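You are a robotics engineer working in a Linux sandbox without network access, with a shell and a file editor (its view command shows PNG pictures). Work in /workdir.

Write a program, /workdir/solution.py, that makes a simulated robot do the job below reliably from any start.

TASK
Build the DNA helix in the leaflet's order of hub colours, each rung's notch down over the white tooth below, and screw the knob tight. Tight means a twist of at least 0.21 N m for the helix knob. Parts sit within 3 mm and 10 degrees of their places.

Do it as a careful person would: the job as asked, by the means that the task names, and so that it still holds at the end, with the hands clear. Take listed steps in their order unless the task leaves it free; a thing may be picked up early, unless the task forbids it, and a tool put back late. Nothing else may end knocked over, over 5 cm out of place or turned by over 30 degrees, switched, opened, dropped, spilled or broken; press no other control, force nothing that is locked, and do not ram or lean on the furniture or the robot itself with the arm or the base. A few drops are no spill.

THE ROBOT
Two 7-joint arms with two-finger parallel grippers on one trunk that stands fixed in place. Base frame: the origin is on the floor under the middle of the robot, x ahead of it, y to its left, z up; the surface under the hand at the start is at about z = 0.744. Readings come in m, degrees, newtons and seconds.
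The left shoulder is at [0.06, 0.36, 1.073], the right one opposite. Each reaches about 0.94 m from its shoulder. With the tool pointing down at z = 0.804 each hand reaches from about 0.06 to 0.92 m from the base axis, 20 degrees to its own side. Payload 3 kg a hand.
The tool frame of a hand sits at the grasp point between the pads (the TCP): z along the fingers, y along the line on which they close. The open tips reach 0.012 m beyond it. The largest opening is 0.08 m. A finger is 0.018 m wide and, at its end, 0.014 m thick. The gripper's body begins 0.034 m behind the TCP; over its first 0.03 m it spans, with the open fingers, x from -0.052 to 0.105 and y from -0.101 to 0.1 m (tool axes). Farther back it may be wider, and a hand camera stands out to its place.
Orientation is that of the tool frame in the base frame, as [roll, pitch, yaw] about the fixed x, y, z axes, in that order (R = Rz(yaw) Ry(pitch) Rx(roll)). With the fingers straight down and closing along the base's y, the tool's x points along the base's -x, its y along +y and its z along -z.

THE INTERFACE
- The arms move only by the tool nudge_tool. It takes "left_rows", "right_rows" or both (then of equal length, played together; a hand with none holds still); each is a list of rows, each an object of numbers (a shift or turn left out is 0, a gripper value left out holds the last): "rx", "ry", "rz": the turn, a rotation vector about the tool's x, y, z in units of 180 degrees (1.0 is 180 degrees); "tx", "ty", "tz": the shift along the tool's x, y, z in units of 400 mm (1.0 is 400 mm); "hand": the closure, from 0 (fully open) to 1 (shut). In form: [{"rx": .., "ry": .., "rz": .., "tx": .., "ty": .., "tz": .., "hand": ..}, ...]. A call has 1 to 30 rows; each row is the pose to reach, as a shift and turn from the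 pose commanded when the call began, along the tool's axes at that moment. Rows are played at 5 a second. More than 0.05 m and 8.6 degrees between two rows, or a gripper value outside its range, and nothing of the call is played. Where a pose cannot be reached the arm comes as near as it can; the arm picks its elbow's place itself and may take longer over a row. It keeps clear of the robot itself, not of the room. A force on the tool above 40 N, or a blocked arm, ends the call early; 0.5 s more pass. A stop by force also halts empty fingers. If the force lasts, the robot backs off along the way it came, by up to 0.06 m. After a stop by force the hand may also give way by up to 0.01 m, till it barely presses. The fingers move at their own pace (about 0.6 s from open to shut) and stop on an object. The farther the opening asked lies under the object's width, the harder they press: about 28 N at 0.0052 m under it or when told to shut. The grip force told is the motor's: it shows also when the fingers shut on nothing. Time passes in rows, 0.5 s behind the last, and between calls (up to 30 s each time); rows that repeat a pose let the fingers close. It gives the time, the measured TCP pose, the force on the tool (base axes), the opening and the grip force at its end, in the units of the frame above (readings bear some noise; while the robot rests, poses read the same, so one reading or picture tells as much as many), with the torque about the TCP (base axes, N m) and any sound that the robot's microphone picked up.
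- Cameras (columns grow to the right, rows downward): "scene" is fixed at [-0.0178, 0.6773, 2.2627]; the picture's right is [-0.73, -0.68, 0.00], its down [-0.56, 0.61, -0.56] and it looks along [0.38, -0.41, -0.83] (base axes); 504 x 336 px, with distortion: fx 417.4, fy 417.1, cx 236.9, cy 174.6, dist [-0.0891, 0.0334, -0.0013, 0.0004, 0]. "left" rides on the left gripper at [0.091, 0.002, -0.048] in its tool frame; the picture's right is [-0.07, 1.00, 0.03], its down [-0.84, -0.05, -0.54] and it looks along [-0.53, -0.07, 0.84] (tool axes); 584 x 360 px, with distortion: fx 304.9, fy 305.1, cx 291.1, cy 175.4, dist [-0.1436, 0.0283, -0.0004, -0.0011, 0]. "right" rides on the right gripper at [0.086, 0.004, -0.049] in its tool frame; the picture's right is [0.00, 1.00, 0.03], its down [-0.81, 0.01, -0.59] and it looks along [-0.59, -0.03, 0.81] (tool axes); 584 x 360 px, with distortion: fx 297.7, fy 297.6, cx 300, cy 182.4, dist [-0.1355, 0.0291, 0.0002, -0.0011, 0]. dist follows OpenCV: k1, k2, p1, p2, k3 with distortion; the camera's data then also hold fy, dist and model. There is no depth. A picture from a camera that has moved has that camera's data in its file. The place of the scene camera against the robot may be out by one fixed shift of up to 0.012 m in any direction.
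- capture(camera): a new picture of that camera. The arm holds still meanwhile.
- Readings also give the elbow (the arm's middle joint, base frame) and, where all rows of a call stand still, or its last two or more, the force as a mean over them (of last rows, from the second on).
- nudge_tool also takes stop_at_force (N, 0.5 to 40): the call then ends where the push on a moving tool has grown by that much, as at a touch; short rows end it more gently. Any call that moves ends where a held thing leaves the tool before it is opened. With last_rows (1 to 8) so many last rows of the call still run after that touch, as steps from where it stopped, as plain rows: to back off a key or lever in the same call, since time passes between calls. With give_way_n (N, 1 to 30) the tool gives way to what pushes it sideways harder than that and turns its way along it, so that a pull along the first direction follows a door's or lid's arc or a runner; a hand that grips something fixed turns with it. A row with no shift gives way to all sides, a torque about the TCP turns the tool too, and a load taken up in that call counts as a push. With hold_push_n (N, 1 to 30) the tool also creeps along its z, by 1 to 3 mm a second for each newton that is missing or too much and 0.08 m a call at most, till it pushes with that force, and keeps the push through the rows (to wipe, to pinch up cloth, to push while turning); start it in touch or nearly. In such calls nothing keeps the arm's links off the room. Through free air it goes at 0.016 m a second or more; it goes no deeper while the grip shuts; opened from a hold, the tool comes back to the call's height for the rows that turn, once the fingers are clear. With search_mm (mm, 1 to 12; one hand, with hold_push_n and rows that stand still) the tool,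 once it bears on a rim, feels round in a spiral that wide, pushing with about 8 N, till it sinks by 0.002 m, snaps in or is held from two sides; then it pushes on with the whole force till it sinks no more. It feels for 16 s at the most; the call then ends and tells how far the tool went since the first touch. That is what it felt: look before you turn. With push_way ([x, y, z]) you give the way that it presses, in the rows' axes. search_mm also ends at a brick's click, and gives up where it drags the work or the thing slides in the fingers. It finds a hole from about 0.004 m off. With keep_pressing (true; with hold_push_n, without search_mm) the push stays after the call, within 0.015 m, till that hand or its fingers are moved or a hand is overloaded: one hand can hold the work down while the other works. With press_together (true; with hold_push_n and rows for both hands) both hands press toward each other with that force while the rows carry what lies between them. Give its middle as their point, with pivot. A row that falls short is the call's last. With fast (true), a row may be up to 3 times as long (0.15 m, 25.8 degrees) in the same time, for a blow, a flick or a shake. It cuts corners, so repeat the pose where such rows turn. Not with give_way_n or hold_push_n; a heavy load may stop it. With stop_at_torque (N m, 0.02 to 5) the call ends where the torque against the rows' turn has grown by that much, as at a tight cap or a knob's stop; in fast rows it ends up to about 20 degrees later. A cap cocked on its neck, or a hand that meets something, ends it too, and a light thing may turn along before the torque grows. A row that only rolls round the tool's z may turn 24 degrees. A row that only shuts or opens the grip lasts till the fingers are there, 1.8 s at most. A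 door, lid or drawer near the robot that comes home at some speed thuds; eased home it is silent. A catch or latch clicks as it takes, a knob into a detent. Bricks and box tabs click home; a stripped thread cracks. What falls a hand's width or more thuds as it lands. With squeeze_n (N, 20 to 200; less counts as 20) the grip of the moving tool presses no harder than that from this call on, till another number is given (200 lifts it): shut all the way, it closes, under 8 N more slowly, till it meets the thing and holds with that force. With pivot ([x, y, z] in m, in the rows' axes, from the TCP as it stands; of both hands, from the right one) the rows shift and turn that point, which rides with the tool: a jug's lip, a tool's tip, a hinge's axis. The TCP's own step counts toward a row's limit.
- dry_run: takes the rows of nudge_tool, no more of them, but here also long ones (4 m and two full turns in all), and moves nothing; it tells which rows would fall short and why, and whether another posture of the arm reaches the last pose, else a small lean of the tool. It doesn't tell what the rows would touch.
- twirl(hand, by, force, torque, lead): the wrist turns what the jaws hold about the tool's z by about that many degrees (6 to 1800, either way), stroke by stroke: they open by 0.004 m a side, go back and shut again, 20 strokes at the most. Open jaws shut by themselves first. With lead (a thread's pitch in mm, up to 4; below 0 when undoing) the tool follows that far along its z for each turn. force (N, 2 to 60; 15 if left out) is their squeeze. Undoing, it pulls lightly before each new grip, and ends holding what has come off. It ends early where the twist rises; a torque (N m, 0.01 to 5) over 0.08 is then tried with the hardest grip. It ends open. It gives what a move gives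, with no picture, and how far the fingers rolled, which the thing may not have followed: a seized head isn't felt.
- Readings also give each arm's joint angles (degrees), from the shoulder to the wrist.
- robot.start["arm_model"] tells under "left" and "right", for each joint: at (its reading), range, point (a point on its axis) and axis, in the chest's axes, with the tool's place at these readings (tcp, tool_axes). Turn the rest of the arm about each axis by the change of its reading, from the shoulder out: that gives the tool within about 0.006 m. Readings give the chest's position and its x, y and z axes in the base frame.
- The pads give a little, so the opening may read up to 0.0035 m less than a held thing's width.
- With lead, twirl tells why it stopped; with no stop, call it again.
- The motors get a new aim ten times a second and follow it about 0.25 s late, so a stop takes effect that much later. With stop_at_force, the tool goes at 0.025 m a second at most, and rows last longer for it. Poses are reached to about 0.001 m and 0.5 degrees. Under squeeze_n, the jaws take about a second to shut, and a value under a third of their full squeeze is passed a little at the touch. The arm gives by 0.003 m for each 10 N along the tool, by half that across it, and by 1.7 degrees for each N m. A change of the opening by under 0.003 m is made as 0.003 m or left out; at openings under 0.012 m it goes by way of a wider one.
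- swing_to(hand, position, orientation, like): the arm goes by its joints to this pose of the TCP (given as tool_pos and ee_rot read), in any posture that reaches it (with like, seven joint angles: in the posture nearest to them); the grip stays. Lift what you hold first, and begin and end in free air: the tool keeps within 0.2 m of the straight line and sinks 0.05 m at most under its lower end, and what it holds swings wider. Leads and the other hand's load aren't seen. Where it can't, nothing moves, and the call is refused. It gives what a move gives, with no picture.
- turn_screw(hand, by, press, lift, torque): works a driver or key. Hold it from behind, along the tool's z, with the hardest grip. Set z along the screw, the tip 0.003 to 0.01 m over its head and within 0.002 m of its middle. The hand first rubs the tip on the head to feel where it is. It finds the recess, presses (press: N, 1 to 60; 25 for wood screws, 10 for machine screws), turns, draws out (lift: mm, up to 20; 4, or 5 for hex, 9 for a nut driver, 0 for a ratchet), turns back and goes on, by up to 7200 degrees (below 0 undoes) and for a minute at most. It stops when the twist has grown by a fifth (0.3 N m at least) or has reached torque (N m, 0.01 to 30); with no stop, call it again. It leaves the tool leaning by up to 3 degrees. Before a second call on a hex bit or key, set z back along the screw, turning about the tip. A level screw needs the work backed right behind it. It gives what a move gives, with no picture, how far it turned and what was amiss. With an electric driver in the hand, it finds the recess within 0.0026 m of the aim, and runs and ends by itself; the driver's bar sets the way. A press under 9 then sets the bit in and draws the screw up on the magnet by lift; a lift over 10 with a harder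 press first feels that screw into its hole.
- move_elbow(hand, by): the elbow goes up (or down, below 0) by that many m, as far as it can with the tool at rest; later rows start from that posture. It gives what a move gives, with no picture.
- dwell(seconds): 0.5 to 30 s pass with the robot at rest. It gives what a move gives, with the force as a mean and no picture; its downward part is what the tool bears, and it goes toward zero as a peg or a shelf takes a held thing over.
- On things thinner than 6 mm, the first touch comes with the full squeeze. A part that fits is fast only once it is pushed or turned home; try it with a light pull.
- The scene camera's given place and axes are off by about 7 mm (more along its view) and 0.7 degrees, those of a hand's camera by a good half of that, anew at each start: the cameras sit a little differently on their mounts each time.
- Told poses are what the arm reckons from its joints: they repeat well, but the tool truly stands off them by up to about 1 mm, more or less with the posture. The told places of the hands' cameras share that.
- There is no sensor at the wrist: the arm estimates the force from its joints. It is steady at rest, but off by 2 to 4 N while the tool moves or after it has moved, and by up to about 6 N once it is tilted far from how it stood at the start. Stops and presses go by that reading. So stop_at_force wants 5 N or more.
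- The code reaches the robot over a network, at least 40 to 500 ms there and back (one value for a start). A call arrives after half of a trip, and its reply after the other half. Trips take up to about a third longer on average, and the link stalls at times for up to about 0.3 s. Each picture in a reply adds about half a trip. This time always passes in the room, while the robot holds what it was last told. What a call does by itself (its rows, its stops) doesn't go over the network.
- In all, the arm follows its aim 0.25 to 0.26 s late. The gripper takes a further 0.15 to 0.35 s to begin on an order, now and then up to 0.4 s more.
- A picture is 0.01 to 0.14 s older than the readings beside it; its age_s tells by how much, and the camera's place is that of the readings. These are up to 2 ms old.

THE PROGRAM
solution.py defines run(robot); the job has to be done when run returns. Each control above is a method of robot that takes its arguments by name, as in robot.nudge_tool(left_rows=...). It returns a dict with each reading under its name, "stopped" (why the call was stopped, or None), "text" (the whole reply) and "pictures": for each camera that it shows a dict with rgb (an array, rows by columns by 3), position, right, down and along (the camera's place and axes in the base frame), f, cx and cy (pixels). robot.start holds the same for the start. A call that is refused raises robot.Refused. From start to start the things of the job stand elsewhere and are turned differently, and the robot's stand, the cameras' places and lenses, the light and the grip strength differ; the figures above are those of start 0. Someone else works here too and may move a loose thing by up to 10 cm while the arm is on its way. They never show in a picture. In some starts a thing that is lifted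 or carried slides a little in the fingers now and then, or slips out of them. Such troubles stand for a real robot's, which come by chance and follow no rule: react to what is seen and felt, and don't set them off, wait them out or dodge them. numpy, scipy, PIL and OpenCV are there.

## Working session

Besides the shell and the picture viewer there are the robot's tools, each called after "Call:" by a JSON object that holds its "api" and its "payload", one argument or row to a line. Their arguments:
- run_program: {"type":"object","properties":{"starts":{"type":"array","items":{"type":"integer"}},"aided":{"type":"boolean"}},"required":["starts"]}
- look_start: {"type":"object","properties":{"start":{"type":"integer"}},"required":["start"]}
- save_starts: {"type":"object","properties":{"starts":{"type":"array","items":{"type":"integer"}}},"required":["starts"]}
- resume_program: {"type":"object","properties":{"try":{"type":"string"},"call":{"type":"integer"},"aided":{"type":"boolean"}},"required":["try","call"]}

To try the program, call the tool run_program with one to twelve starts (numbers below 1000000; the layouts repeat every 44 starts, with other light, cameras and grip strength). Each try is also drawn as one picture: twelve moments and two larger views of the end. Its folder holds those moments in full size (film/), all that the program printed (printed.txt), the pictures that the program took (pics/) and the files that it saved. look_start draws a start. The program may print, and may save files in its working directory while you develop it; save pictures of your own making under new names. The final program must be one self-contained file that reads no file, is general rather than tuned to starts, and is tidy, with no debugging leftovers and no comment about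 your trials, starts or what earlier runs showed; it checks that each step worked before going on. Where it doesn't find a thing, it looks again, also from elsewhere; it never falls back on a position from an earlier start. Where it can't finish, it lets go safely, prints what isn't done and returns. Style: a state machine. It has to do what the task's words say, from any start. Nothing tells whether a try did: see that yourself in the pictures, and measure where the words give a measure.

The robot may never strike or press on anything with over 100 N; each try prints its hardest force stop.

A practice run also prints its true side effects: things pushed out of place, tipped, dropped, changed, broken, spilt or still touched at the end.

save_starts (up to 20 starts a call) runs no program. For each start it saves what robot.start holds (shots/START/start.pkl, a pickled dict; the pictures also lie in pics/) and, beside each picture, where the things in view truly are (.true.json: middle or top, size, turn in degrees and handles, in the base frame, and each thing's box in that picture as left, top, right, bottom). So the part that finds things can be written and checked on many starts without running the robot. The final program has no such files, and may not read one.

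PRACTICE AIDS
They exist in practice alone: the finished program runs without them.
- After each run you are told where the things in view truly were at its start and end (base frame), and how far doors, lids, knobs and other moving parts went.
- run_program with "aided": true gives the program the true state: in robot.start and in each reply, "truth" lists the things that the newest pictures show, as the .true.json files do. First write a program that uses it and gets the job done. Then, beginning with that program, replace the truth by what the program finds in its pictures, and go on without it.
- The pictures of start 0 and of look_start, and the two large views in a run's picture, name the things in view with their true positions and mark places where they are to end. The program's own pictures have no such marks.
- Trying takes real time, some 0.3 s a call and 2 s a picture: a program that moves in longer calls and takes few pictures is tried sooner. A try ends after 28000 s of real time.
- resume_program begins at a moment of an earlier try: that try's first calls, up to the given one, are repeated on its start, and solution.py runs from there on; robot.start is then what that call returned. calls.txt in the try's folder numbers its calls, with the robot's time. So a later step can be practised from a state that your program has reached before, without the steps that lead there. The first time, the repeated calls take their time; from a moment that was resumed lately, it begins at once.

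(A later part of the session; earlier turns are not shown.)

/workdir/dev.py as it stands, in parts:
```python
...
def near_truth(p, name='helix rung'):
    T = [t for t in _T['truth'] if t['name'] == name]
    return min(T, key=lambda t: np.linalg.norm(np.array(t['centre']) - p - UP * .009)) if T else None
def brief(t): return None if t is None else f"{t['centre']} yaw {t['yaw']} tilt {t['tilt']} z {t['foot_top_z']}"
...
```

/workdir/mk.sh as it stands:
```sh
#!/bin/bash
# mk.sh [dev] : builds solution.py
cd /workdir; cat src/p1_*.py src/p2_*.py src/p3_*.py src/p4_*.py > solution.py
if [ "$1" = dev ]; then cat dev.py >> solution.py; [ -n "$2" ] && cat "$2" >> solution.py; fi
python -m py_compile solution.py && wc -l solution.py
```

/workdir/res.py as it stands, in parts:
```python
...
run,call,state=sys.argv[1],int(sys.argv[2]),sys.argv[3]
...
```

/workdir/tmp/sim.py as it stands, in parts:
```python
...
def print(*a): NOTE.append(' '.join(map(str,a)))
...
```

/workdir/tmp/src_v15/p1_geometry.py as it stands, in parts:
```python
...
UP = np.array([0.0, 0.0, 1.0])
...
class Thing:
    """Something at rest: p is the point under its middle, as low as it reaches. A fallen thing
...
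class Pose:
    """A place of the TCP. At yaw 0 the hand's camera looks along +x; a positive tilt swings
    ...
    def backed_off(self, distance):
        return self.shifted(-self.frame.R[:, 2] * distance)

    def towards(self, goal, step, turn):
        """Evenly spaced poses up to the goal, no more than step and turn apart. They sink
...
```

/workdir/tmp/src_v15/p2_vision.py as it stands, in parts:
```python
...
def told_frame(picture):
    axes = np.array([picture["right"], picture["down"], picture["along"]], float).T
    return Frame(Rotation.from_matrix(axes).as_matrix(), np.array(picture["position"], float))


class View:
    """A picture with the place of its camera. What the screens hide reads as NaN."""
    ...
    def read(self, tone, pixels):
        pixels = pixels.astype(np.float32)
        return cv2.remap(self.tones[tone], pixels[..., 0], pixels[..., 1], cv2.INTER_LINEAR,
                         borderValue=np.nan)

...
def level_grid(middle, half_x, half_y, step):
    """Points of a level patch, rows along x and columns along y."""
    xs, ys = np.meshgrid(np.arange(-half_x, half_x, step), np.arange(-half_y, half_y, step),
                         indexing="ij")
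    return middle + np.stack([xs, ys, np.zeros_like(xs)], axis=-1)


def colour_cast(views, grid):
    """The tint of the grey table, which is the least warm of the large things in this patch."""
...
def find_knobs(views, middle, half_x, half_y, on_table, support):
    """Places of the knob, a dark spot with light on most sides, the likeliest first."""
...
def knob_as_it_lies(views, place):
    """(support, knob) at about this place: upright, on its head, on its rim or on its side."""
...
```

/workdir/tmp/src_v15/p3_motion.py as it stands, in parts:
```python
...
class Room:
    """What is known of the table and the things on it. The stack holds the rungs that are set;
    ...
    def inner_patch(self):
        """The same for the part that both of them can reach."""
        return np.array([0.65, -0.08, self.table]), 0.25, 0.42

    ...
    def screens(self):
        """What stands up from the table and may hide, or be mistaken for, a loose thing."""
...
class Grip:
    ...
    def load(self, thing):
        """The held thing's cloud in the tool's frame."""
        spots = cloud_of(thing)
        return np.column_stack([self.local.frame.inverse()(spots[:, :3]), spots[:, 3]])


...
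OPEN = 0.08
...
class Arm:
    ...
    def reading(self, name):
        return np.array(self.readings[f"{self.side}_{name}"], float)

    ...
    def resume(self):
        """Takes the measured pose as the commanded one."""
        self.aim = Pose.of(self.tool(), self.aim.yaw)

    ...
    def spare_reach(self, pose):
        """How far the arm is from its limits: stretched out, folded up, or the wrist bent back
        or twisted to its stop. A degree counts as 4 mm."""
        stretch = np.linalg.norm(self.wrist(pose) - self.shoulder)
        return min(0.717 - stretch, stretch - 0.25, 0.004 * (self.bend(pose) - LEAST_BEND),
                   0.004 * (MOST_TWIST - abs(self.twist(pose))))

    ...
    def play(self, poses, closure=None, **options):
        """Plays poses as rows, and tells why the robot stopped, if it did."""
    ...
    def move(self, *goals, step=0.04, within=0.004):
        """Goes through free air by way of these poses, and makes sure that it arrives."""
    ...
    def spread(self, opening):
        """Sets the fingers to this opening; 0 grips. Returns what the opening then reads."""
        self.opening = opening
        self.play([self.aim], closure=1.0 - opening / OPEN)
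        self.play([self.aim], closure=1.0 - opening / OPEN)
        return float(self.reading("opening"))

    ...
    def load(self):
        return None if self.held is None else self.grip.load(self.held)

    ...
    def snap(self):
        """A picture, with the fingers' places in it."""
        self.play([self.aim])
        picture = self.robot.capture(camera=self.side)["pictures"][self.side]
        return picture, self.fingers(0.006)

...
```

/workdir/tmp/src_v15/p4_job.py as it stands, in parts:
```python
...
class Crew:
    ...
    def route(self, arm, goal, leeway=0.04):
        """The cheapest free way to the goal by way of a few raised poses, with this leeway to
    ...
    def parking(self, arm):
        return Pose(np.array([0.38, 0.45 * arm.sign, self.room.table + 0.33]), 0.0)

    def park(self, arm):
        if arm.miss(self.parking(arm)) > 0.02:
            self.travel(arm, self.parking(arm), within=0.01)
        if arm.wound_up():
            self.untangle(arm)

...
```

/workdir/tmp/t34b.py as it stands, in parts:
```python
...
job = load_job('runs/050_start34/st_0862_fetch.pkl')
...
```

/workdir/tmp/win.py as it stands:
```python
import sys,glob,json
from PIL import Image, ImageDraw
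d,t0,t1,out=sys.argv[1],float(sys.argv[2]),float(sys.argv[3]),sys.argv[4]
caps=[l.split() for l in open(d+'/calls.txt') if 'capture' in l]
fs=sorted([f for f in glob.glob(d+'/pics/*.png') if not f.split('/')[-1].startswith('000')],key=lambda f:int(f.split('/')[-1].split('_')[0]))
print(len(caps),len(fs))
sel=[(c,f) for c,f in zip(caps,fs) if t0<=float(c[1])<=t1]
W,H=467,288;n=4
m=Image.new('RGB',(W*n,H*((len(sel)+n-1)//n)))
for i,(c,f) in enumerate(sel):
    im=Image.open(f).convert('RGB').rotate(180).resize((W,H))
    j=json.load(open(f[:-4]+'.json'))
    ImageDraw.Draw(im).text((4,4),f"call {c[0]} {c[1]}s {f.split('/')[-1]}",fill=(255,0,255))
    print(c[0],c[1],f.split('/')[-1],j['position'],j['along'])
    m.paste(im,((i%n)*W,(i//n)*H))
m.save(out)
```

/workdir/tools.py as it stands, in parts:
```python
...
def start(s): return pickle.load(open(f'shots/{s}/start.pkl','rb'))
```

View /workdir/runs/056_start7860/film.png

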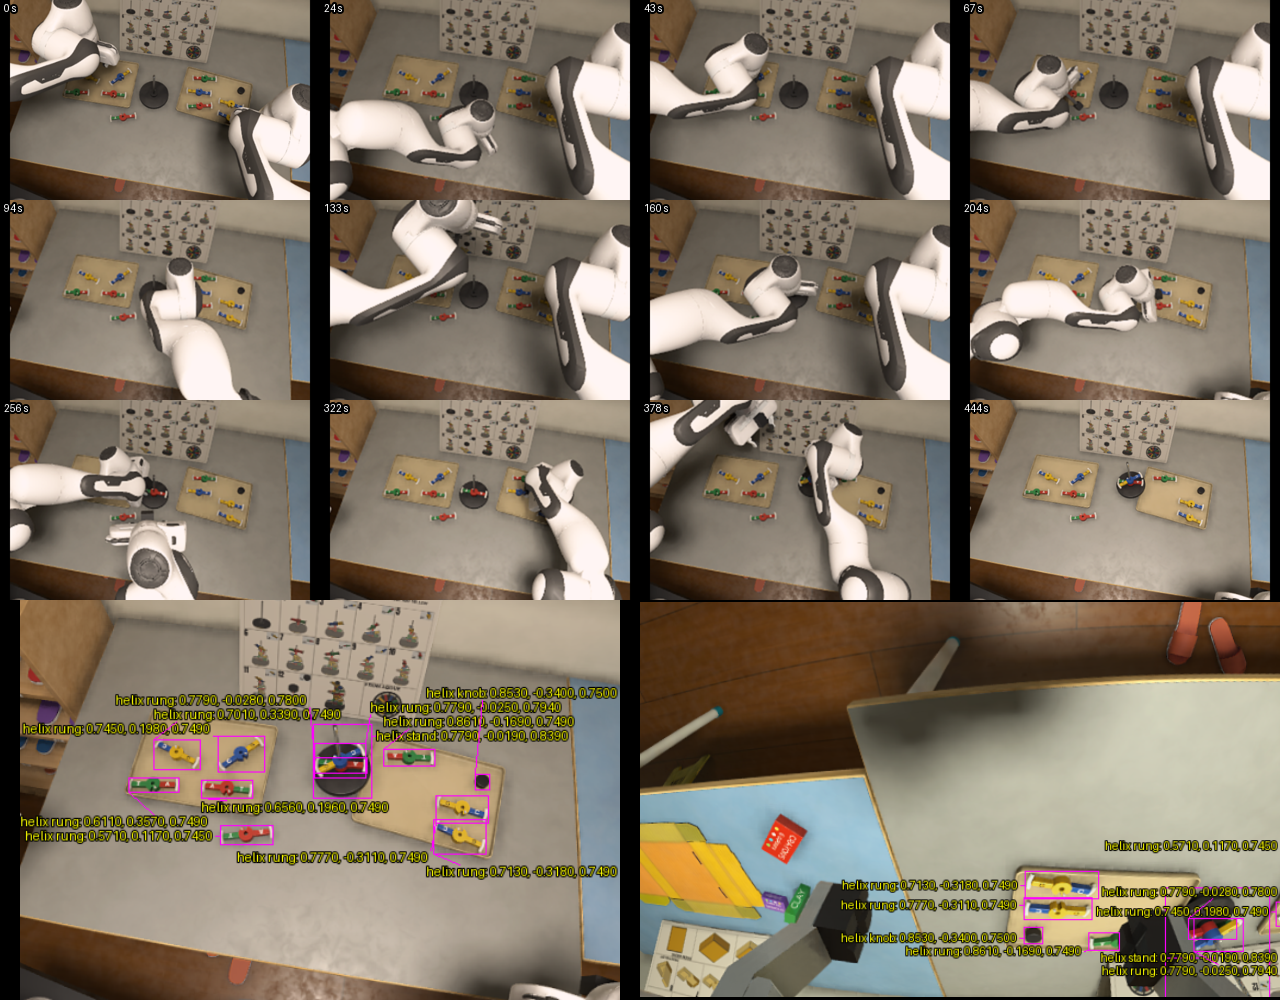

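```bash
cd /workdir && python3 - <<'EOF'
import pickle,glob
for f in sorted(glob.glob('runs/056_start7860/st_*.pkl')):
    d=pickle.load(open(f,'rb'))
    print(f,[(t['centre'],t['yaw'],t['tilt']) for t in d['truth'] if t['name']=='helix stand'])
s=pickle.load(open('runs/056_start7860/start.pkl','rb'))
print(s.keys())
print(s.get('arm_model',{}).get('right'))
EOF
grep -n "capture" runs/054_start7571/calls.txt | awk '$2>1380 && $2<1720' | tr '\n' ';' | cut -c1-2500
```

```text
runs/056_start7860/st_0224_check_rung.pkl [([0.712, 0.026, 0.831], 97.0, 0)]
runs/056_start7860/st_0242_recover.pkl [([0.786, -0.023, 0.84], 94.0, 9)]
runs/056_start7860/st_0263_recover.pkl [([0.779, -0.019, 0.839], 103.0, 8)]
dict_keys(['stopped', 'text', 'clock', 'left_tool_pos', 'left_ee_rot', 'left_wrist_force', 'left_torque', 'left_opening', 'left_grasp_force', 'left_joint angles', 'left_elbow', 'right_tool_pos', 'right_ee_rot', 'right_wrist_force', 'right_torque', 'right_opening', 'right_grasp_force', 'right_joint angles', 'right_elbow', 'chest position', 'chest axes', 'taken', 'truth', 'arm_model'])
{'at': [0.77, 0.73, -0.39, 126.87, 0.0, 52.36, 0.42], 'range': [[-164.0, 164.0], [-99.0, 99.0], [-164.0, 164.0], [6.0, 174.0], [-164.0, 164.0], [-33.0, 179.0], [-209.0, 119.0]], 'point': [[0.06, -0.36, 0.0], [0.06, -0.36, 0.0], [0.064, -0.3599, 0.316], [0.1465, -0.3594, 0.3149], [0.5011, -0.357, 0.146], [0.5011, -0.357, 0.146], [0.5892, -0.3565, 0.0391]], 'axis': [[0.0, 0.0, 1.0], [-0.0135, 0.9999, 0.0], [0.0127, 0.0002, 0.9999], [-0.0067, 1.0, -0.0001], [0.7923, 0.0052, -0.6101], [-0.0067, 1.0, -0.0001], [0.0008, -0.0001, -1.0]], 'slides': [False, False, False, False, False, False, False], 'tcp': [0.5893, -0.3565, -0.0609], 'tool_axes': [[-1.0, 0.0006, -0.0008], [0.0006, 1.0, -0.0001], [0.0008,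 -0.0001, -1.0]]}
924:924 1381.8 s capture;928:928 1385.5 s capture;932:932 1388.5 s capture;935:935 1393.5 s capture;938:938 1395.7 s capture;942:942 1399.1 s capture;947:947 1405.3 s capture;950:950 1413.8 s capture;953:953 1416.0 s capture;957:957 1419.8 s capture;961:961 1423.3 s capture;964:964 1433.8 s capture;968:968 1437.6 s capture;973:973 1446.0 s capture;977:977 1450.6 s capture;983:983 1460.3 s capture;986:986 1462.5 s capture;989:989 1465.3 s capture;992:992 1467.4 s capture;995:995 1472.8 s capture;998:998 1475.0 s capture;1001:1001 1477.6 s capture;1006:1006 1483.6 s capture;1009:1009 1492.0 s capture;1012:1012 1494.2 s capture;1016:1016 1498.1 s capture;1020:1020 1501.1 s capture;1023:1023 1511.5 s capture;1027:1027 1515.7 s capture;1032:1032 1524.2 s capture;1036:1036 1528.8 s capture;1042:1042 1538.3 s capture;1045:1045 1540.5 s capture;1049:1049 1544.2 s capture;1053:1053 1547.3 s capture;1056:1056 1552.5 s capture;1059:1059 1554.7 s capture;1063:1063 1558.2 s capture;1068:1068 1564.2 s capture;1071:1071 1573.3 s capture;1074:1074 1575.5 s capture;1078:1078 1579.3 s capture;1082:1082 1582.7 s capture;1085:1085 1593.2 s capture;1089:1089 1597.1 s capture;1094:1094 1607.0 s capture;1098:1098 1611.4 s capture;1104:1104 1622.4 s capture;1107:1107 1624.6 s capture;1111:1111 1628.4 s capture;1115:1115 1631.5 s capture;1118:1118 1636.8 s capture;1121:1121 1638.9 s capture;1125:1125 1642.4 s capture;1130:1130 1648.4 s capture;1133:1133 1657.5 s capture;1136:1136 1659.7 s capture;1140:1140 1664.1 s capture;1143:1143 1666.2 s capture;1146:1146 1676.5 s capture;1150:1150 1680.8 s capture;1155:1155 1689.3 s capture;1159:1159 1693.8 s capture;1165:1165 1703.5 s capture;1168:1168 1705.7 s capture;1172:1172 1709.4 s capture;1176:1176 1712.4 s capture;1179:1179 1717.5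 s capture;1182:1182 1719.7 s capture;
```

View /workdir/runs/054_start7571/film.png

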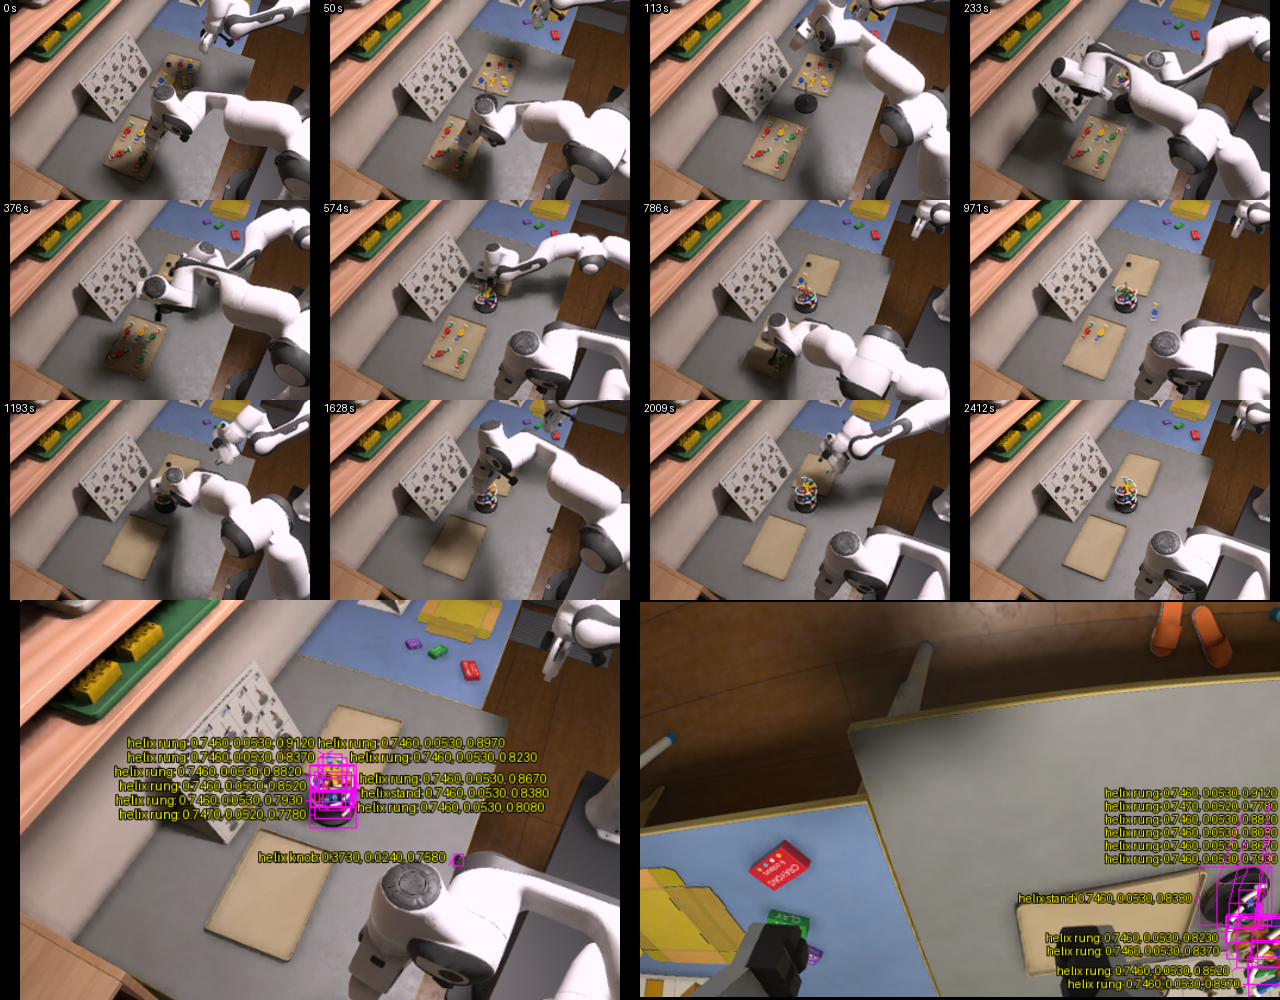

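```bash
cd /workdir && cat > tmp/r7860b.py <<'EOF'
def _st(tag): L(tag, 'STAND', brief(near_truth(np.zeros(3), 'helix stand')))
def _go(job):
    l, r = job.arms
    r.aim = Pose(np.zeros(3), 130.0); l.aim = Pose(np.zeros(3), -110.0)
    for a in job.arms:
        a.resume(); a.opening = OPEN
    path = job.route(r, job.parking(r)); L(path)
    poses = [r.aim]
    for goal in path: poses += poses[-1].towards(goal, 0.04, 7.5)
    _st('before')
    r.play(poses[1:] + poses[-1:]); _st('after move'); L(r.readings['text'][:700])
    r.resume()
    like = r.reading('joint angles') + (0, -25, 0, 50, 0, -20, 0)
    r.call('swing_to', hand='right', position=r.reading('tool_pos').tolist(), orientation=r.reading('ee_rot').tolist(), like=like.tolist())
    _st('after swing'); L(r.readings['text'][:700])
    r.resume()
    r.snap(); l.snap()
    job.park(r); _st('parked')
EOF
AT=224 python3 res.py 055_start7860 239 check_rung tmp/r7860b.py
```

```text
2622 solution.py
055_start7860 224
```

Call:
{"api": "resume_program", "payload": {
  "try": "054_start7860",
  "call": 224,
  "aided": true
}}

```text
start 7860: the program ran to its end; ended at 384 s after 8 calls; force stops 0; side effects: none; picture: runs/057_start7860/film.png
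truly, at the start (base frame, m): helix stand middle [0.712, 0.026, 0.831], turned 97.0 degrees; helix rung middle [0.656, 0.196, 0.749], turned -78.0 degrees; helix rung middle [0.745, 0.198, 0.749], turned -33.0 degrees; helix rung middle [0.861, -0.169, 0.749], turned 105.0 degrees; helix rung middle [0.777, -0.311, 0.749], turned -90.0 degrees; helix rung middle [0.701, 0.339, 0.749], turned 81.0 degrees; helix rung middle [0.571, 0.117, 0.745], turned 116.0 degrees; helix rung middle [0.611, 0.357, 0.749], turned -72.0 degrees; helix rung middle [0.788, -0.162, 0.749], turned 100.0 degrees; helix rung middle [0.724, -0.181, 0.749], turned 111.0 degrees; helix rung middle [0.713, -0.318, 0.749], turned 83.0 degrees; helix knob middle [0.853, -0.34, 0.75], turned 6.0 degrees; left rung tray middle [0.704, 0.276, 0.744], turned -81.0 degrees; right rung tray middle [0.79, -0.237, 0.744], turned -88.0 degrees; helix leaflet middle [1.008, 0.065, 0.869], turned -81.0 degrees
truly, at the end (base frame, m): helix stand middle [0.739, -0.066, 0.839], turned 104.0 degrees; helix rung middle [0.656, 0.196, 0.749], turned -78.0 degrees; helix rung middle [0.745, 0.198, 0.749], turned -33.0 degrees; helix rung middle [0.834, -0.202, 0.749], turned 113.0 degrees; helix rung middle [0.768, -0.354, 0.749], turned -82.0 degrees; helix rung middle [0.701, 0.339, 0.749], turned 81.0 degrees; helix rung middle [0.571, 0.117, 0.745], turned 116.0 degrees; helix rung middle [0.611, 0.357, 0.749], turned -72.0 degrees; helix rung middle [0.74, -0.073, 0.795], turned 130.0 degrees; helix rung middle [0.74, -0.075, 0.78], turned 98.0 degrees; helix rung middle [0.706, -0.37, 0.749], turned 90.0 degrees; helix knob middle [0.847, -0.373, 0.75], turned 13.0 degrees; left rung tray middle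 [0.704, 0.276, 0.744], turned -81.0 degrees; helix leaflet middle [1.008, 0.065, 0.869], turned -81.0 degrees
calls 232 clock 384.0
```

```bash
cd /workdir && ./mk.sh; cut -c1-620 runs/057_start7860/log.txt | head -80
```

```text
2466 solution.py
[224 0s] [Pose(p=array([ 0.38  , -0.45  ,  1.0663]), yaw=0.0, tilt=0.0, roll=0.0)]
[224 0s] before STAND [0.712, 0.026, 0.831] yaw 97.0 tilt 0 z [0.736, 0.927]
[225 373s]     nudge r 20 {} [0.7541, -0.0366, 0.873] [-179.6, 26.8, -49.6] F [2.1, -6.3, 2.4] T [0.62, -0.2, -0.34] op 0.0799 J [20, 88, -40, 6, 65, 98, -112]  
[225 373s] after move STAND [0.784, -0.023, 0.84] yaw 93.0 tilt 10 z [0.733, 0.947]
[225 373s] clock: 373.1
left_tool_pos: [0.7703, 0.1582, 1.0499]
left_ee_rot: [179.8, 31.8, 73.0]
left_wrist_force: [-0.4, 1.8, 1.1]
left_torque: [-0.18, -0.12, -0.18]
left_opening: 0.0799
left_grasp_force: 0.0
left_joint angles: [14.1, 41.3, -10.0, 63.8, 38.1, 83.7, -107.9]
left_elbow: [0.325, 0.308, 1.2569]
right_tool_pos: [0.7541, -0.0366, 0.873]
right_ee_rot: [-179.6, 26.8, -49.6]
right_wrist_force: [2.1, -6.3, 2.4]
right_torque: [0.62, -0.2, -0.34]
right_opening: 0.0799
right_grasp_force: 0.0
right_joint angles: [20.4, 87.5, -39.7, 6.0, 64.6, 98.2, -112.5]
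right_elbow: [0.377, -0.2989, 1.0232]
right hand out of reach, approached as far as the arm can: row 1 (row 1: joint 4 at its end (1 is at the s
[226 375s]     swing r 0 {'hand': 'right', 'position': [0.7541, -0.0366, 0.873], 'orientation': [-179.6, 26.8, -49.6], 'like': [20.4, 62.5, -39.7, 56.0, 64.6, 78.2, -112.5]} [0.7546, -0.038, 0.8734] [-179.6, 27.0, -49.8] F [-0.2, -2.5, 0.5] T [0.38, -0.28, -0.2] op 0.0799 J [32, 68, -32, 45, 54, 88, -125]  
[226 375s] after swing STAND [0.785, -0.023, 0.84] yaw 93.0 tilt 10 z [0.734, 0.946]
[226 375s] clock: 375.1
left_tool_pos: [0.7702, 0.1589, 1.0497]
left_ee_rot: [179.8, 31.8, 73.0]
left_wrist_force: [-1.2, 1.7, 2.2]
left_torque: [0.12, -0.2, -0.08]
left_opening: 0.0799
left_grasp_force: 0.0
left_joint angles: [14.0, 41.3, -9.9, 63.8, 38.1, 83.8, -107.9]
left_elbow: [0.325, 0.308, 1.2569]
right_tool_pos: [0.7546, -0.038, 0.8734]
right_ee_rot: [-179.6, 27.0, -49.8]
right_wrist_force: [-0.2, -2.5, 0.5]
right_torque: [0.38, -0.28, -0.2]
right_opening: 0.0799
right_grasp_force: 0.0
right_joint angles: [32.1, 68.3, -31.9, 44.7, 54.1, 87.5, -124.8]
right_elbow: [0.354, -0.2271, 1.1252]
chest position: [-0.0001, -0.0, 1.0729]
chest axes: [[1.0, 0.0, 0.0001], [0.0, 1.0, 0.0], [-0.0001, 0.0, 1.
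[227 376s]     nudge r 1 {} [0.7547, -0.0379, 0.8734] [-179.5, 27.1, -49.9] F [-0.2, -3.0, 0.1] T [0.4, -0.25, -0.21] op 0.0799 J [32, 68, -32, 45, 54, 88, -125]  
[228 376s]   capture right 1
[229 377s]     nudge l 1 {} [0.7704, 0.1587, 1.0498] [179.8, 31.8, 73.0] F [-1.0, 1.7, 2.1] T [0.13, -0.19, -0.1] op 0.0799 J [14, 41, -10, 64, 38, 84, -108]  
[230 377s]   capture left 2
[231 383s]     nudge r 19 {} [0.38, -0.4498, 1.0661] [-179.7, 0.3, -179.9] F [0.3, -1.0, 0.3] T [0.16, -0.05, 0.04] op 0.0799 J [23, -48, -35, 154, -27, 70, 8]  
[232 384s]     move_ r 0 {'hand': 'right', 'by': 0.3} [0.3803, -0.4491, 1.066] [-179.8, 0.2, -179.8] F [-0.3, -1.1, 0.3] T [0.22, -0.23, -0.05] op 0.0799 J [5, -42, -19, 155, -14, 65, -4]  
[232 384s] parked STAND [0.739, -0.066, 0.839] yaw 104.0 tilt 9 z [0.734, 0.944]
[232 384s] END cpu 0 MB 99
```

```bash
cd /workdir && python3 - <<'EOF'
import pickle,glob,numpy as np
from PIL import Image
ims=[Image.open('runs/054_start7860/pics/260_right.png').convert('RGB').rotate(180)]
for f in sorted(glob.glob('runs/057_start7860/cap_*.pkl')):
    ims.append(Image.fromarray(np.uint8(pickle.load(open(f,'rb'))['pic']['rgb'])).rotate(180))
m=Image.new('RGB',(584*3,360))
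for i,im in enumerate(ims): m.paste(im,(584*i,0))
m.save('tmp/w.png')
EOF
python3 tmp/win.py runs/054_start7571 1235 1452 tmp/w2.png | head -50
```

```text
372 372
827 1254.0 885_left.png [0.4877, 0.1691, 1.1951] [0.2814, 0.0229, -0.9593]
830 1256.1 889_left.png [0.5505, 0.1691, 1.1747] [0.5176, 0.0212, -0.8553]
836 1261.7 895_right.png [0.4878, -0.2945, 1.1948] [0.3026, -0.0274, -0.9527]
840 1264.7 899_right.png [0.551, -0.2937, 1.174] [0.5364, -0.0306, -0.8434]
844 1273.9 903_left.png [0.8087, 0.2589, 0.9104] [0.0504, -0.8294, -0.5565]
849 1284.3 908_left.png [0.6297, -0.1471, 0.9399] [0.6072, 0.5698, -0.5537]
852 1286.2 911_left.png [0.6262, -0.1216, 0.9584] [0.6192, 0.4929, -0.6113]
859 1298.9 918_left.png [0.4881, 0.1693, 1.1939] [0.2826, 0.0204, -0.9591]
862 1301.1 921_left.png [0.5512, 0.1685, 1.1736] [0.5201, 0.0216, -0.8538]
866 1304.8 925_right.png [0.4874, -0.2944, 1.1942] [0.3003, -0.0322, -0.9533]
870 1307.8 929_right.png [0.5504, -0.2945, 1.1726] [0.5352, -0.0291, -0.8442]
873 1313.0 932_left.png [0.4165, 0.0535, 1.1945] [0.2426, 0.1422, -0.9597]
876 1315.2 935_left.png [0.4793, 0.0463, 1.1732] [0.4622, 0.2397, -0.8538]
880 1318.9 939_right.png [0.4167, -0.1794, 1.1941] [0.26, -0.1514, -0.9537]
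885 1324.9 945_right.png [0.4809, -0.1727, 1.1732] [0.4729, -0.2495, -0.8451]
888 1333.8 948_left.png [0.552, 0.1592, 1.1943] [0.2756, -0.075, -0.9584]
891 1335.9 951_left.png [0.6156, 0.1652, 1.1735] [0.497, -0.1604, -0.8528]
895 1340.2 955_right.png [0.5501, -0.2847, 1.1939] [0.2905, 0.0759, -0.9539]
899 1343.2 959_right.png [0.6135, -0.291, 1.1735] [0.5113, 0.1556, -0.8452]
902 1352.8 962_left.png [0.6113, 0.2031, 1.0066] [0.6264, -0.695, -0.3529]
906 1357.0 966_left.png [0.545, 0.0459, 1.0065] [0.9354, 0.034, -0.352]
911 1365.3 971_right.png [0.5438, 0.038, 1.0028] [0.94, 0.07, -0.3338]
915 1370.0 975_right.png [0.6278, -0.1117, 1.0029] [0.5499, 0.7642, -0.3369]
921 1379.7 981_left.png [0.4875, 0.1681, 1.195] [0.2772, 0.0249, -0.9605]
924 1381.8 984_left.png [0.55, 0.1679, 1.1739] [0.5169, 0.0241, -0.8558]
928 1385.5 988_right.png [0.4859, -0.2955, 1.1933] [0.3049, -0.0268, -0.952]
932 1388.5 992_right.png [0.5499, -0.295, 1.1724] [0.535, -0.029, -0.8444]
935 1393.5 996_left.png [0.4145, 0.0534, 1.1953] [0.2441, 0.1392, -0.9597]
938 1395.7 999_left.png [0.4785, 0.0462, 1.1738] [0.46, 0.2348, -0.8563]
942 1399.1 1003_right.png [0.4163, -0.18, 1.1938] [0.2619, -0.1509, -0.9532]
947 1405.3 1008_right.png [0.4807, -0.1718, 1.1727] [0.474, -0.2506, -0.8441]
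950 1413.8 1011_left.png [0.5505, 0.1586, 1.1947] [0.2723, -0.0764, -0.9591]
953 1416.0 1014_left.png [0.6153, 0.1647, 1.1738] [0.4912, -0.1606, -0.8561]
957 1419.8 1018_right.png [0.549, -0.2854, 1.1931] [0.2937, 0.0765, -0.9528]
961 1423.3 1022_right.png [0.6136, -0.2912, 1.1725] [0.5122, 0.1586, -0.8441]
964 1433.8 1025_left.png [0.6096, 0.2025, 1.0065] [0.6274, -0.6948, -0.3516]
968 1437.6 1029_left.png [0.5438, 0.0451, 1.0065] [0.9346, 0.0342, -0.3541]
973 1446.0 1034_right.png [0.543, 0.0371, 1.0029] [0.9391, 0.0744, -0.3354]
977 1450.6 1038_right.png [0.6272, -0.1123, 1.0022] [0.5513, 0.7663, -0.3299]
```

View /workdir/tmp/w.png

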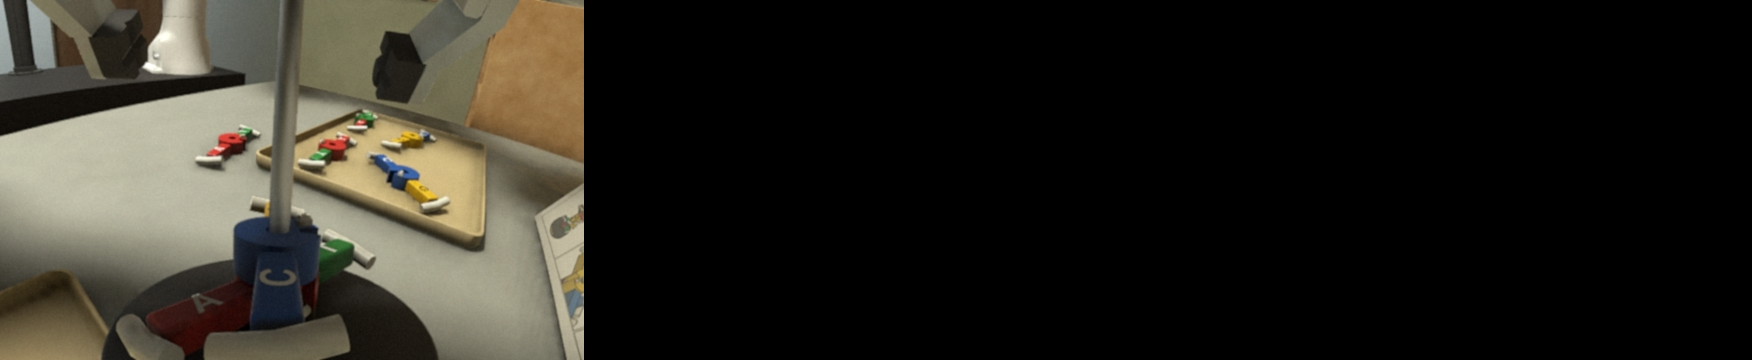

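```bash
cd /workdir && ls runs/057_start7860/pics | tail; python3 - <<'EOF'
import pickle,glob,numpy as np
from PIL import Image
ims=[Image.open('runs/054_start7860/pics/260_right.png').convert('RGB').rotate(180)]
for f in sorted(glob.glob('runs/057_start7860/pics/*.png'))[-2:]:
    ims.append(Image.open(f).convert('RGB').rotate(180))
m=Image.new('RGB',(584*3,720))
for i,im in enumerate(ims): m.paste(im,(584*i,0))
for i,n in enumerate(('885_left','932_left','939_right')): m.paste(Image.open(f'runs/054_start7571/pics/{n}.png').convert('RGB').rotate(180),(584*i,360))
m.save('tmp/w.png')
EOF
cat tmp/t41.py | head -40
```

```text
262_right.json
262_right.png
266_right.json
266_right.png
268_left.json
268_left.png
exec(open('/workdir/off.py').read())
def view(name):
    path=f'/workdir/runs/053_start7213/pics/{name}.png'
    pic = json.load(open(path[:-4] + '.json')); pic['rgb'] = np.array(Image.open(path).convert('RGB'))
    v=View(pic, told_frame(pic), np.ones(3))
    return pic
table=0.7497
room=Room(table=table)
casts={}
for h,n in (('left','845_left'),('right','853_right')):
    p=view(n); casts[h]=colour_cast([View(p,told_frame(p),np.ones(3))], level_grid(*room.inner_patch(),0.005))
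def V(n):
    p=view(n); return View(p,told_frame(p),casts[n.split('_')[1]])
vs=[V(n) for n in ('845_left','848_left','853_right','856_right')]
trays=find_trays(vs,*room.patch()); print(trays)
print('shift', trays[0].p[:2]-(0.672,0.215), trays[1].p[:2]-(0.672,0.215))
for n in ('760_left','766_left','788_right','791_right','819_right'):
    print(n, find_rungs(V(n),*room.patch(),room.ground,0.15))
r=find_rungs(V('788_right'),*room.patch(),room.ground,0.15)[0]
s,r=rung_as_it_lies([V(n) for n in ('788_right','791_right','794_right','797_right')], r); print(s,r)
t=max(trays,key=lambda t:t.p[1])
print('T cap in tray frame', t.frame.inverse()(r.frame([(0.056,-.0165,0),(0.056,0,0),(0.056,.0165,0)])), TRAY_HALF)
```

View /workdir/tmp/w.png

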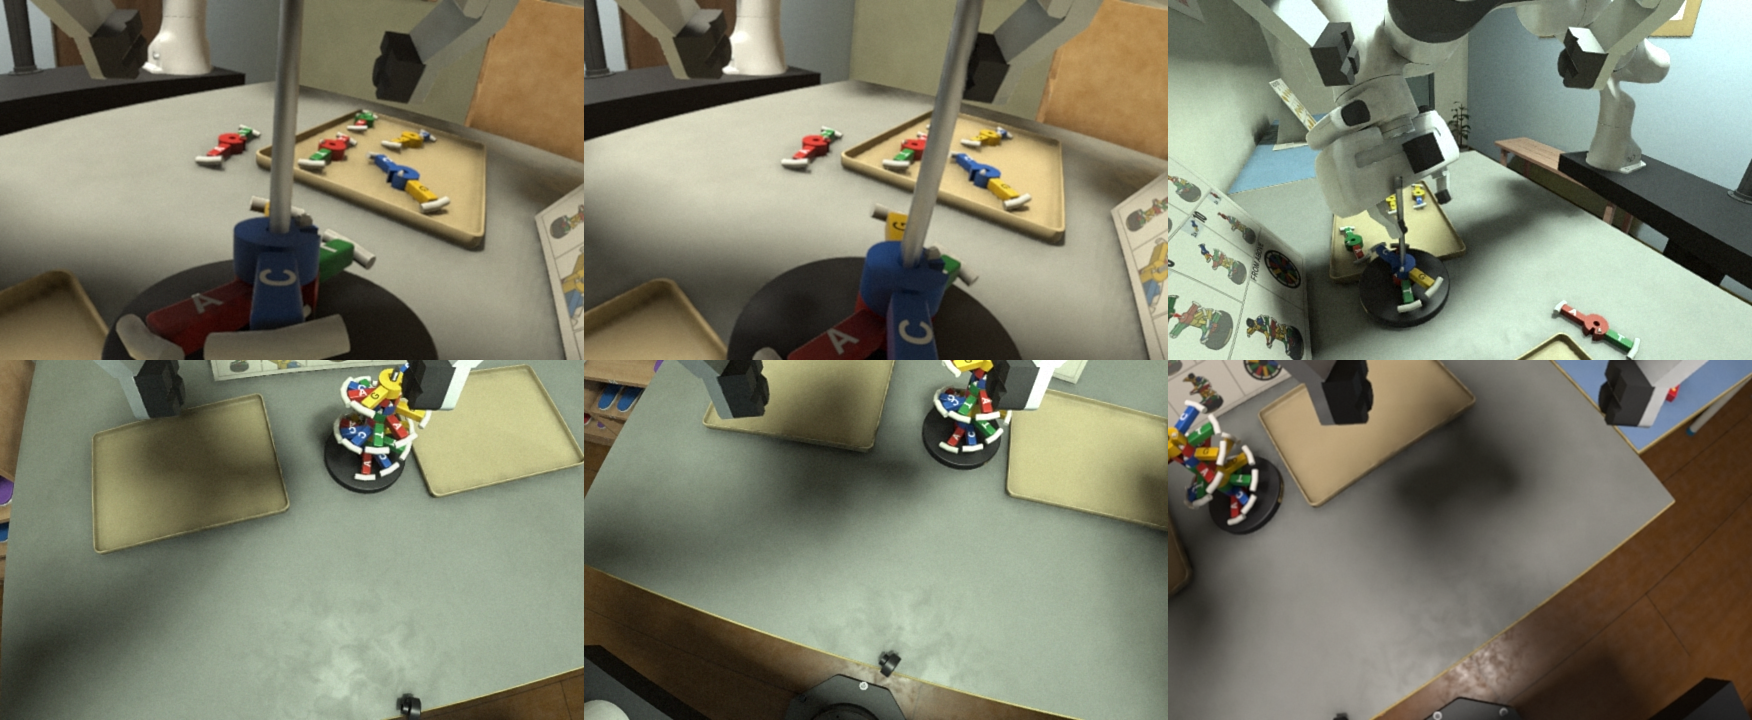

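```bash
cd /workdir && cat > tmp/r7860c.py <<'EOF'
def _st(tag): L(tag, 'STAND', brief(near_truth(np.zeros(3), 'helix stand')))
def _go(job):
    l, r = job.arms
    _T['truth'] = l.robot.start.get('truth') or []
    r.aim = Pose(np.zeros(3), 130.0); l.aim = Pose(np.zeros(3), -110.0)
    for a in job.arms:
        a.resume(); L(a.aim, a.reading('joint angles'), a.reading('opening'), a.reading('wrist_force'), a.spare_reach(a.aim), a.spare_reach(a.aim.backed_off(0.075)))
    _st('before')
    r.move(r.aim.backed_off(0.075), step=0.012, within=0.02); _st('after move'); L(r.readings['text'][600:1500])
    r.resume(); r.spread(OPEN); _st('opened')
    r.snap(); l.snap()
EOF
AT=219 python3 res.py 055_start7860 239 check_rung tmp/r7860c.py
cat > tmp/k7571.py <<'EOF'
exec(open('/workdir/off.py').read())
def pic(name):
    path=f'/workdir/runs/054_start7571/pics/{name}.png'
    p = json.load(open(path[:-4] + '.json')); p['rgb'] = np.array(Image.open(path).convert('RGB'))
    return p
table=0.7432
room=Room(table=table); room.stand=Thing(np.array([0.746,0.053,table])); room.stack=[0]*10
casts={}
for h,n in (('left','885_left'),('right','895_right')):
    p=pic(n); casts[h]=colour_cast([View(p,told_frame(p),np.ones(3))], level_grid(*room.inner_patch(),0.005))
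def V(n):
    p=pic(n); return View(p,told_frame(p),casts[n.split('_')[1]],room.screens())
sets={'a':'885_left 889_left 895_right 899_right'.split(),'b':'918_left 921_left 925_right 929_right 932_left 935_left 939_right 945_right 948_left 951_left 955_right 959_right'.split()}
K=np.array([0.373,0.024,table])
if __name__=='__main__':
  for name,ns in (('a',sets['a']),('b4',sets['b'][:4]),('b8',sets['b'][:8]),('b12',sets['b'])):
    vs=[V(n) for n in ns]
    print(name, find_knobs(vs,K+UP*0.002,0.08,0.08,lambda p:True,0.0), find_knobs(vs,K+UP*0.002,0.08,0.08,lambda p:True,0.4))
    print('  ', knob_as_it_lies(vs,K))
EOF
cat vt.py | head -12; grep -n "def best_fitting" -A14 src/p2_vision.py; grep -n "def mean_seen" -A10 src/p2_vision.py; python3 tmp/k7571.py
```

```text
2615 solution.py
055_start7860 219
# offline helpers for the vision part
import pickle,glob,json,time,sys
import os
for _f in sorted(glob.glob('/workdir/src/p[1-4]_*.py')): exec(compile(open(_f).read(),_f,'exec'))
def snaps(run,tag='*'):
    out=[]
    for f in sorted(glob.glob(f'/workdir/runs/{run}/snap_*_{tag}.pkl')):
        d=pickle.load(open(f,'rb')); d['name']=os.path.basename(f)[5:-4]
        c=np.array(d['pic']['position']); r=d['read']
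        d['hand']=min(('left','right'),key=lambda h:np.linalg.norm(c-r[h+'_tool_pos']))
        e=r[d['hand']+'_ee_rot']; d['tool']=placed(r[d['hand']+'_tool_pos'],e[2],e[1],e[0]); d['opening']=r[d['hand']+'_opening']
        out.append(d)
377:def best_fitting(views, parts, hints, support):
378-    """Of the hints (score, place), the places where this round thing fits, the best first."""
379-    fits = [(score, fit_outline(views, parts, placed(place), flat_spread(0.005, 0.0),
380-                                reaches=LONG_REACHES)) for score, place in hints[:15]]
381-    fits.sort(key=lambda item: -item[0] * item[1].support ** 2)
382-    return [fit.frame.p for _, fit in fits if fit.support > support]
383-
384-
385-def find_stands(views, middle, half_x, half_y, stack):
386-    """Places of the stand, the likeliest first. It is known by the near half of its dark rim,
387-    which the stack (parts in the stand's frame) does not hide."""
388-    grid = level_grid(middle, half_x, half_y, 0.004)
389-    rims = []
390-    for view, way in product(views, heading(np.arange(0.0, 360.0, 15.0))):
391-        inside, outside = (grid + UP * 0.6 * BASE_HEIGHT + way * (BASE_RADIUS + more)
151:def mean_seen(layers, least=1):
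152-    """The mean of the layers without what is hidden, made up with zeros to this many."""
153-    return np.nansum(layers, axis=0) / np.maximum(np.isfinite(layers).sum(axis=0), least)
154-
155-
156-def peaks(score, floor, apart):
157-    """Indices of the local maxima above the floor, best first."""
158-    crest = cv2.dilate(score, np.ones((apart, apart), np.uint8))
159-    found = np.argwhere((score >= crest) & (score > floor))
160-    return sorted(map(tuple, found), key=lambda index: -score[index])
161-
a [array([0.3737, 0.0166, 0.7452])] []
   (np.float64(0.5697959183673469), Thing(p=array([0.3736, 0.0189, 0.7432]), yaw=np.float64(0.09140756077298279), colour='', lean=0.0, roll=0.0))
b4 [array([0.3723, 0.0168, 0.7452])] [array([0.3723, 0.0168, 0.7452])]
   (np.float64(0.5681818181818182), Thing(p=array([0.3727, 0.0172, 0.7432]), yaw=np.float64(-108.76555544247104), colour='', lean=90.0, roll=0.0))
b8 [array([0.2868, 0.0699, 0.7452]), array([0.3805, 0.0225, 0.7452]), array([0.3036, 0.0332, 0.7452])] [array([0.2868, 0.0699, 0.7452])]
   (np.float64(0.4704761904761905), Thing(p=array([0.3793, 0.02  , 0.7432]), yaw=np.float64(0.1193346513788991), colour='', lean=0.0, roll=0.0))
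b12 [array([0.3801, 0.0205, 0.7452]), array([0.2868, 0.0699, 0.7452])] []
   (np.float64(0.4995804195804196), Thing(p=array([0.3743, 0.0195, 0.7432]), yaw=np.float64(-0.8380832876403836), colour='', lean=0.0, roll=0.0))
```

Call:
{"api": "resume_program", "payload": {
  "try": "054_start7860",
  "call": 219,
  "aided": true
}}

```text
start 7860: the program ran to its end; ended at 373 s after 7 calls; force stops 0; side effects: none; picture: runs/058_start7860/film.png
truly, at the start (base frame, m): helix stand middle [0.712, 0.026, 0.831], turned 97.0 degrees; helix rung middle [0.656, 0.196, 0.749], turned -78.0 degrees; helix rung middle [0.745, 0.198, 0.749], turned -33.0 degrees; helix rung middle [0.861, -0.169, 0.749], turned 105.0 degrees; helix rung middle [0.777, -0.311, 0.749], turned -90.0 degrees; helix rung middle [0.701, 0.339, 0.749], turned 81.0 degrees; helix rung middle [0.571, 0.117, 0.745], turned 116.0 degrees; helix rung middle [0.611, 0.357, 0.749], turned -72.0 degrees; helix rung middle [0.788, -0.162, 0.749], turned 100.0 degrees; helix rung middle [0.724, -0.181, 0.749], turned 111.0 degrees; helix rung middle [0.713, -0.318, 0.749], turned 83.0 degrees; helix knob middle [0.853, -0.34, 0.75], turned 6.0 degrees; left rung tray middle [0.704, 0.276, 0.744], turned -81.0 degrees; right rung tray middle [0.79, -0.237, 0.744], turned -88.0 degrees; helix leaflet middle [1.008, 0.065, 0.869], turned -81.0 degrees
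truly, at the end (base frame, m): helix stand middle [0.712, 0.026, 0.831], turned 97.0 degrees; helix rung middle [0.656, 0.196, 0.749], turned -78.0 degrees; helix rung middle [0.745, 0.198, 0.749], turned -33.0 degrees; helix rung middle [0.861, -0.169, 0.749], turned 105.0 degrees; helix rung middle [0.777, -0.311, 0.749], turned -90.0 degrees; helix rung middle [0.701, 0.339, 0.749], turned 81.0 degrees; helix rung middle [0.571, 0.117, 0.745], turned 116.0 degrees; helix rung middle [0.611, 0.357, 0.749], turned -72.0 degrees; helix rung middle [0.712, 0.026, 0.786], turned 133.0 degrees; helix rung middle [0.713, 0.026, 0.771], turned 97.0 degrees; helix rung middle [0.713, -0.318, 0.749], turned 83.0 degrees; helix knob middle [0.853, -0.34, 0.75], turned 6.0 degrees; right rung tray middle [0.79, -0.237, 0.744], turned -88.0 degrees; helix leaflet middle [1.008, 0.065, 0.869], turned -81.0 degrees; left rung tray middle [0.704, 0.276, 0.744], turned -81.0 degrees
calls 226 clock 372.1
```

```bash
cd /workdir && ./mk.sh; cut -c1-900 runs/058_start7860/log.txt | head -40
```

```text
2466 solution.py
[219 0s] Pose(p=array([0.7702, 0.1589, 1.05  ]), yaw=np.float64(-106.99999999999994), tilt=np.float64(31.799999999999994), roll=np.float64(0.200000000000013)) [  14.1   41.2  -10.    63.9   38.1   83.8 -108. ] 0.0799 [ 0.  -0.3  1.6] 0.03860916004343373 0.013583295700537956
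[219 0s] Pose(p=array([ 0.7365, -0.001 ,  0.7937]), yaw=np.float64(132.79999999999998), tilt=np.float64(26.899999999999995), roll=np.float64(0.2000000000000003)) [  14.2   74.9   19.    41.3    6.6   75.4 -114. ] 0.0264 [-0.8 -1.1  0.9] 0.00351363819362549 -0.00556104361939791
[219 0s] before STAND [0.712, 0.026, 0.831] yaw 97.0 tilt 0 z [0.736, 0.927]
[220 367s]     nudge r 8 {} [0.7577, -0.0269, 0.8601] [-179.7, 26.8, -47.1] F [-0.4, -0.6, 0.3] T [0.09, -0.19, -0.19] op 0.0264 J [25, 78, -21, 26, 45, 91, -120]  
[220 367s] after move STAND [0.712, 0.026, 0.831] yaw 97.0 tilt 0 z [0.736, 0.927]
[220 367s]  joints allow a turn about the tool's z of: [0.0, 0.0]
chest position: [0.0, -0.0001, 1.0729]
chest axes: [[1.0, 0.0, 0.0], [0.0, 1.0, 0.0], [0.0, 0.0, 1.0]]
[221 369s]     nudge r 1 {} [0.7577, -0.0268, 0.8601] [-179.7, 26.8, -47.1] F [-0.4, -0.6, 0.2] T [0.08, -0.18, -0.2] op 0.0799 J [25, 78, -21, 26, 45, 91, -120]  
[222 370s]     nudge r 1 {} [0.7577, -0.0268, 0.8601] [-179.7, 26.8, -47.1] F [-0.4, -0.7, 0.2] T [0.09, -0.18, -0.2] op 0.0799 J [25, 78, -21, 26, 45, 91, -120]  
[222 370s] opened STAND [0.712, 0.026, 0.831] yaw 97.0 tilt 0 z [0.736, 0.927]
[223 371s]     nudge r 1 {} [0.7577, -0.0268, 0.8601] [-179.7, 26.8, -47.1] F [-0.4, -0.7, 0.2] T [0.09, -0.18, -0.19] op 0.0799 J [25, 78, -21, 26, 45, 91, -120]  
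[224 371s]   capture right 1
[225 372s]     nudge l 1 {} [0.7702, 0.1589, 1.0499] [179.8, 31.8, 73.0] F [-0.2, 0.8, 2.6] T [-0.04, 0.02, -0.31] op 0.0799 J [14, 41, -10, 64, 38, 84, -108]  
[226 372s]   capture left 2
[226 372s] END cpu 0 MB 98
```

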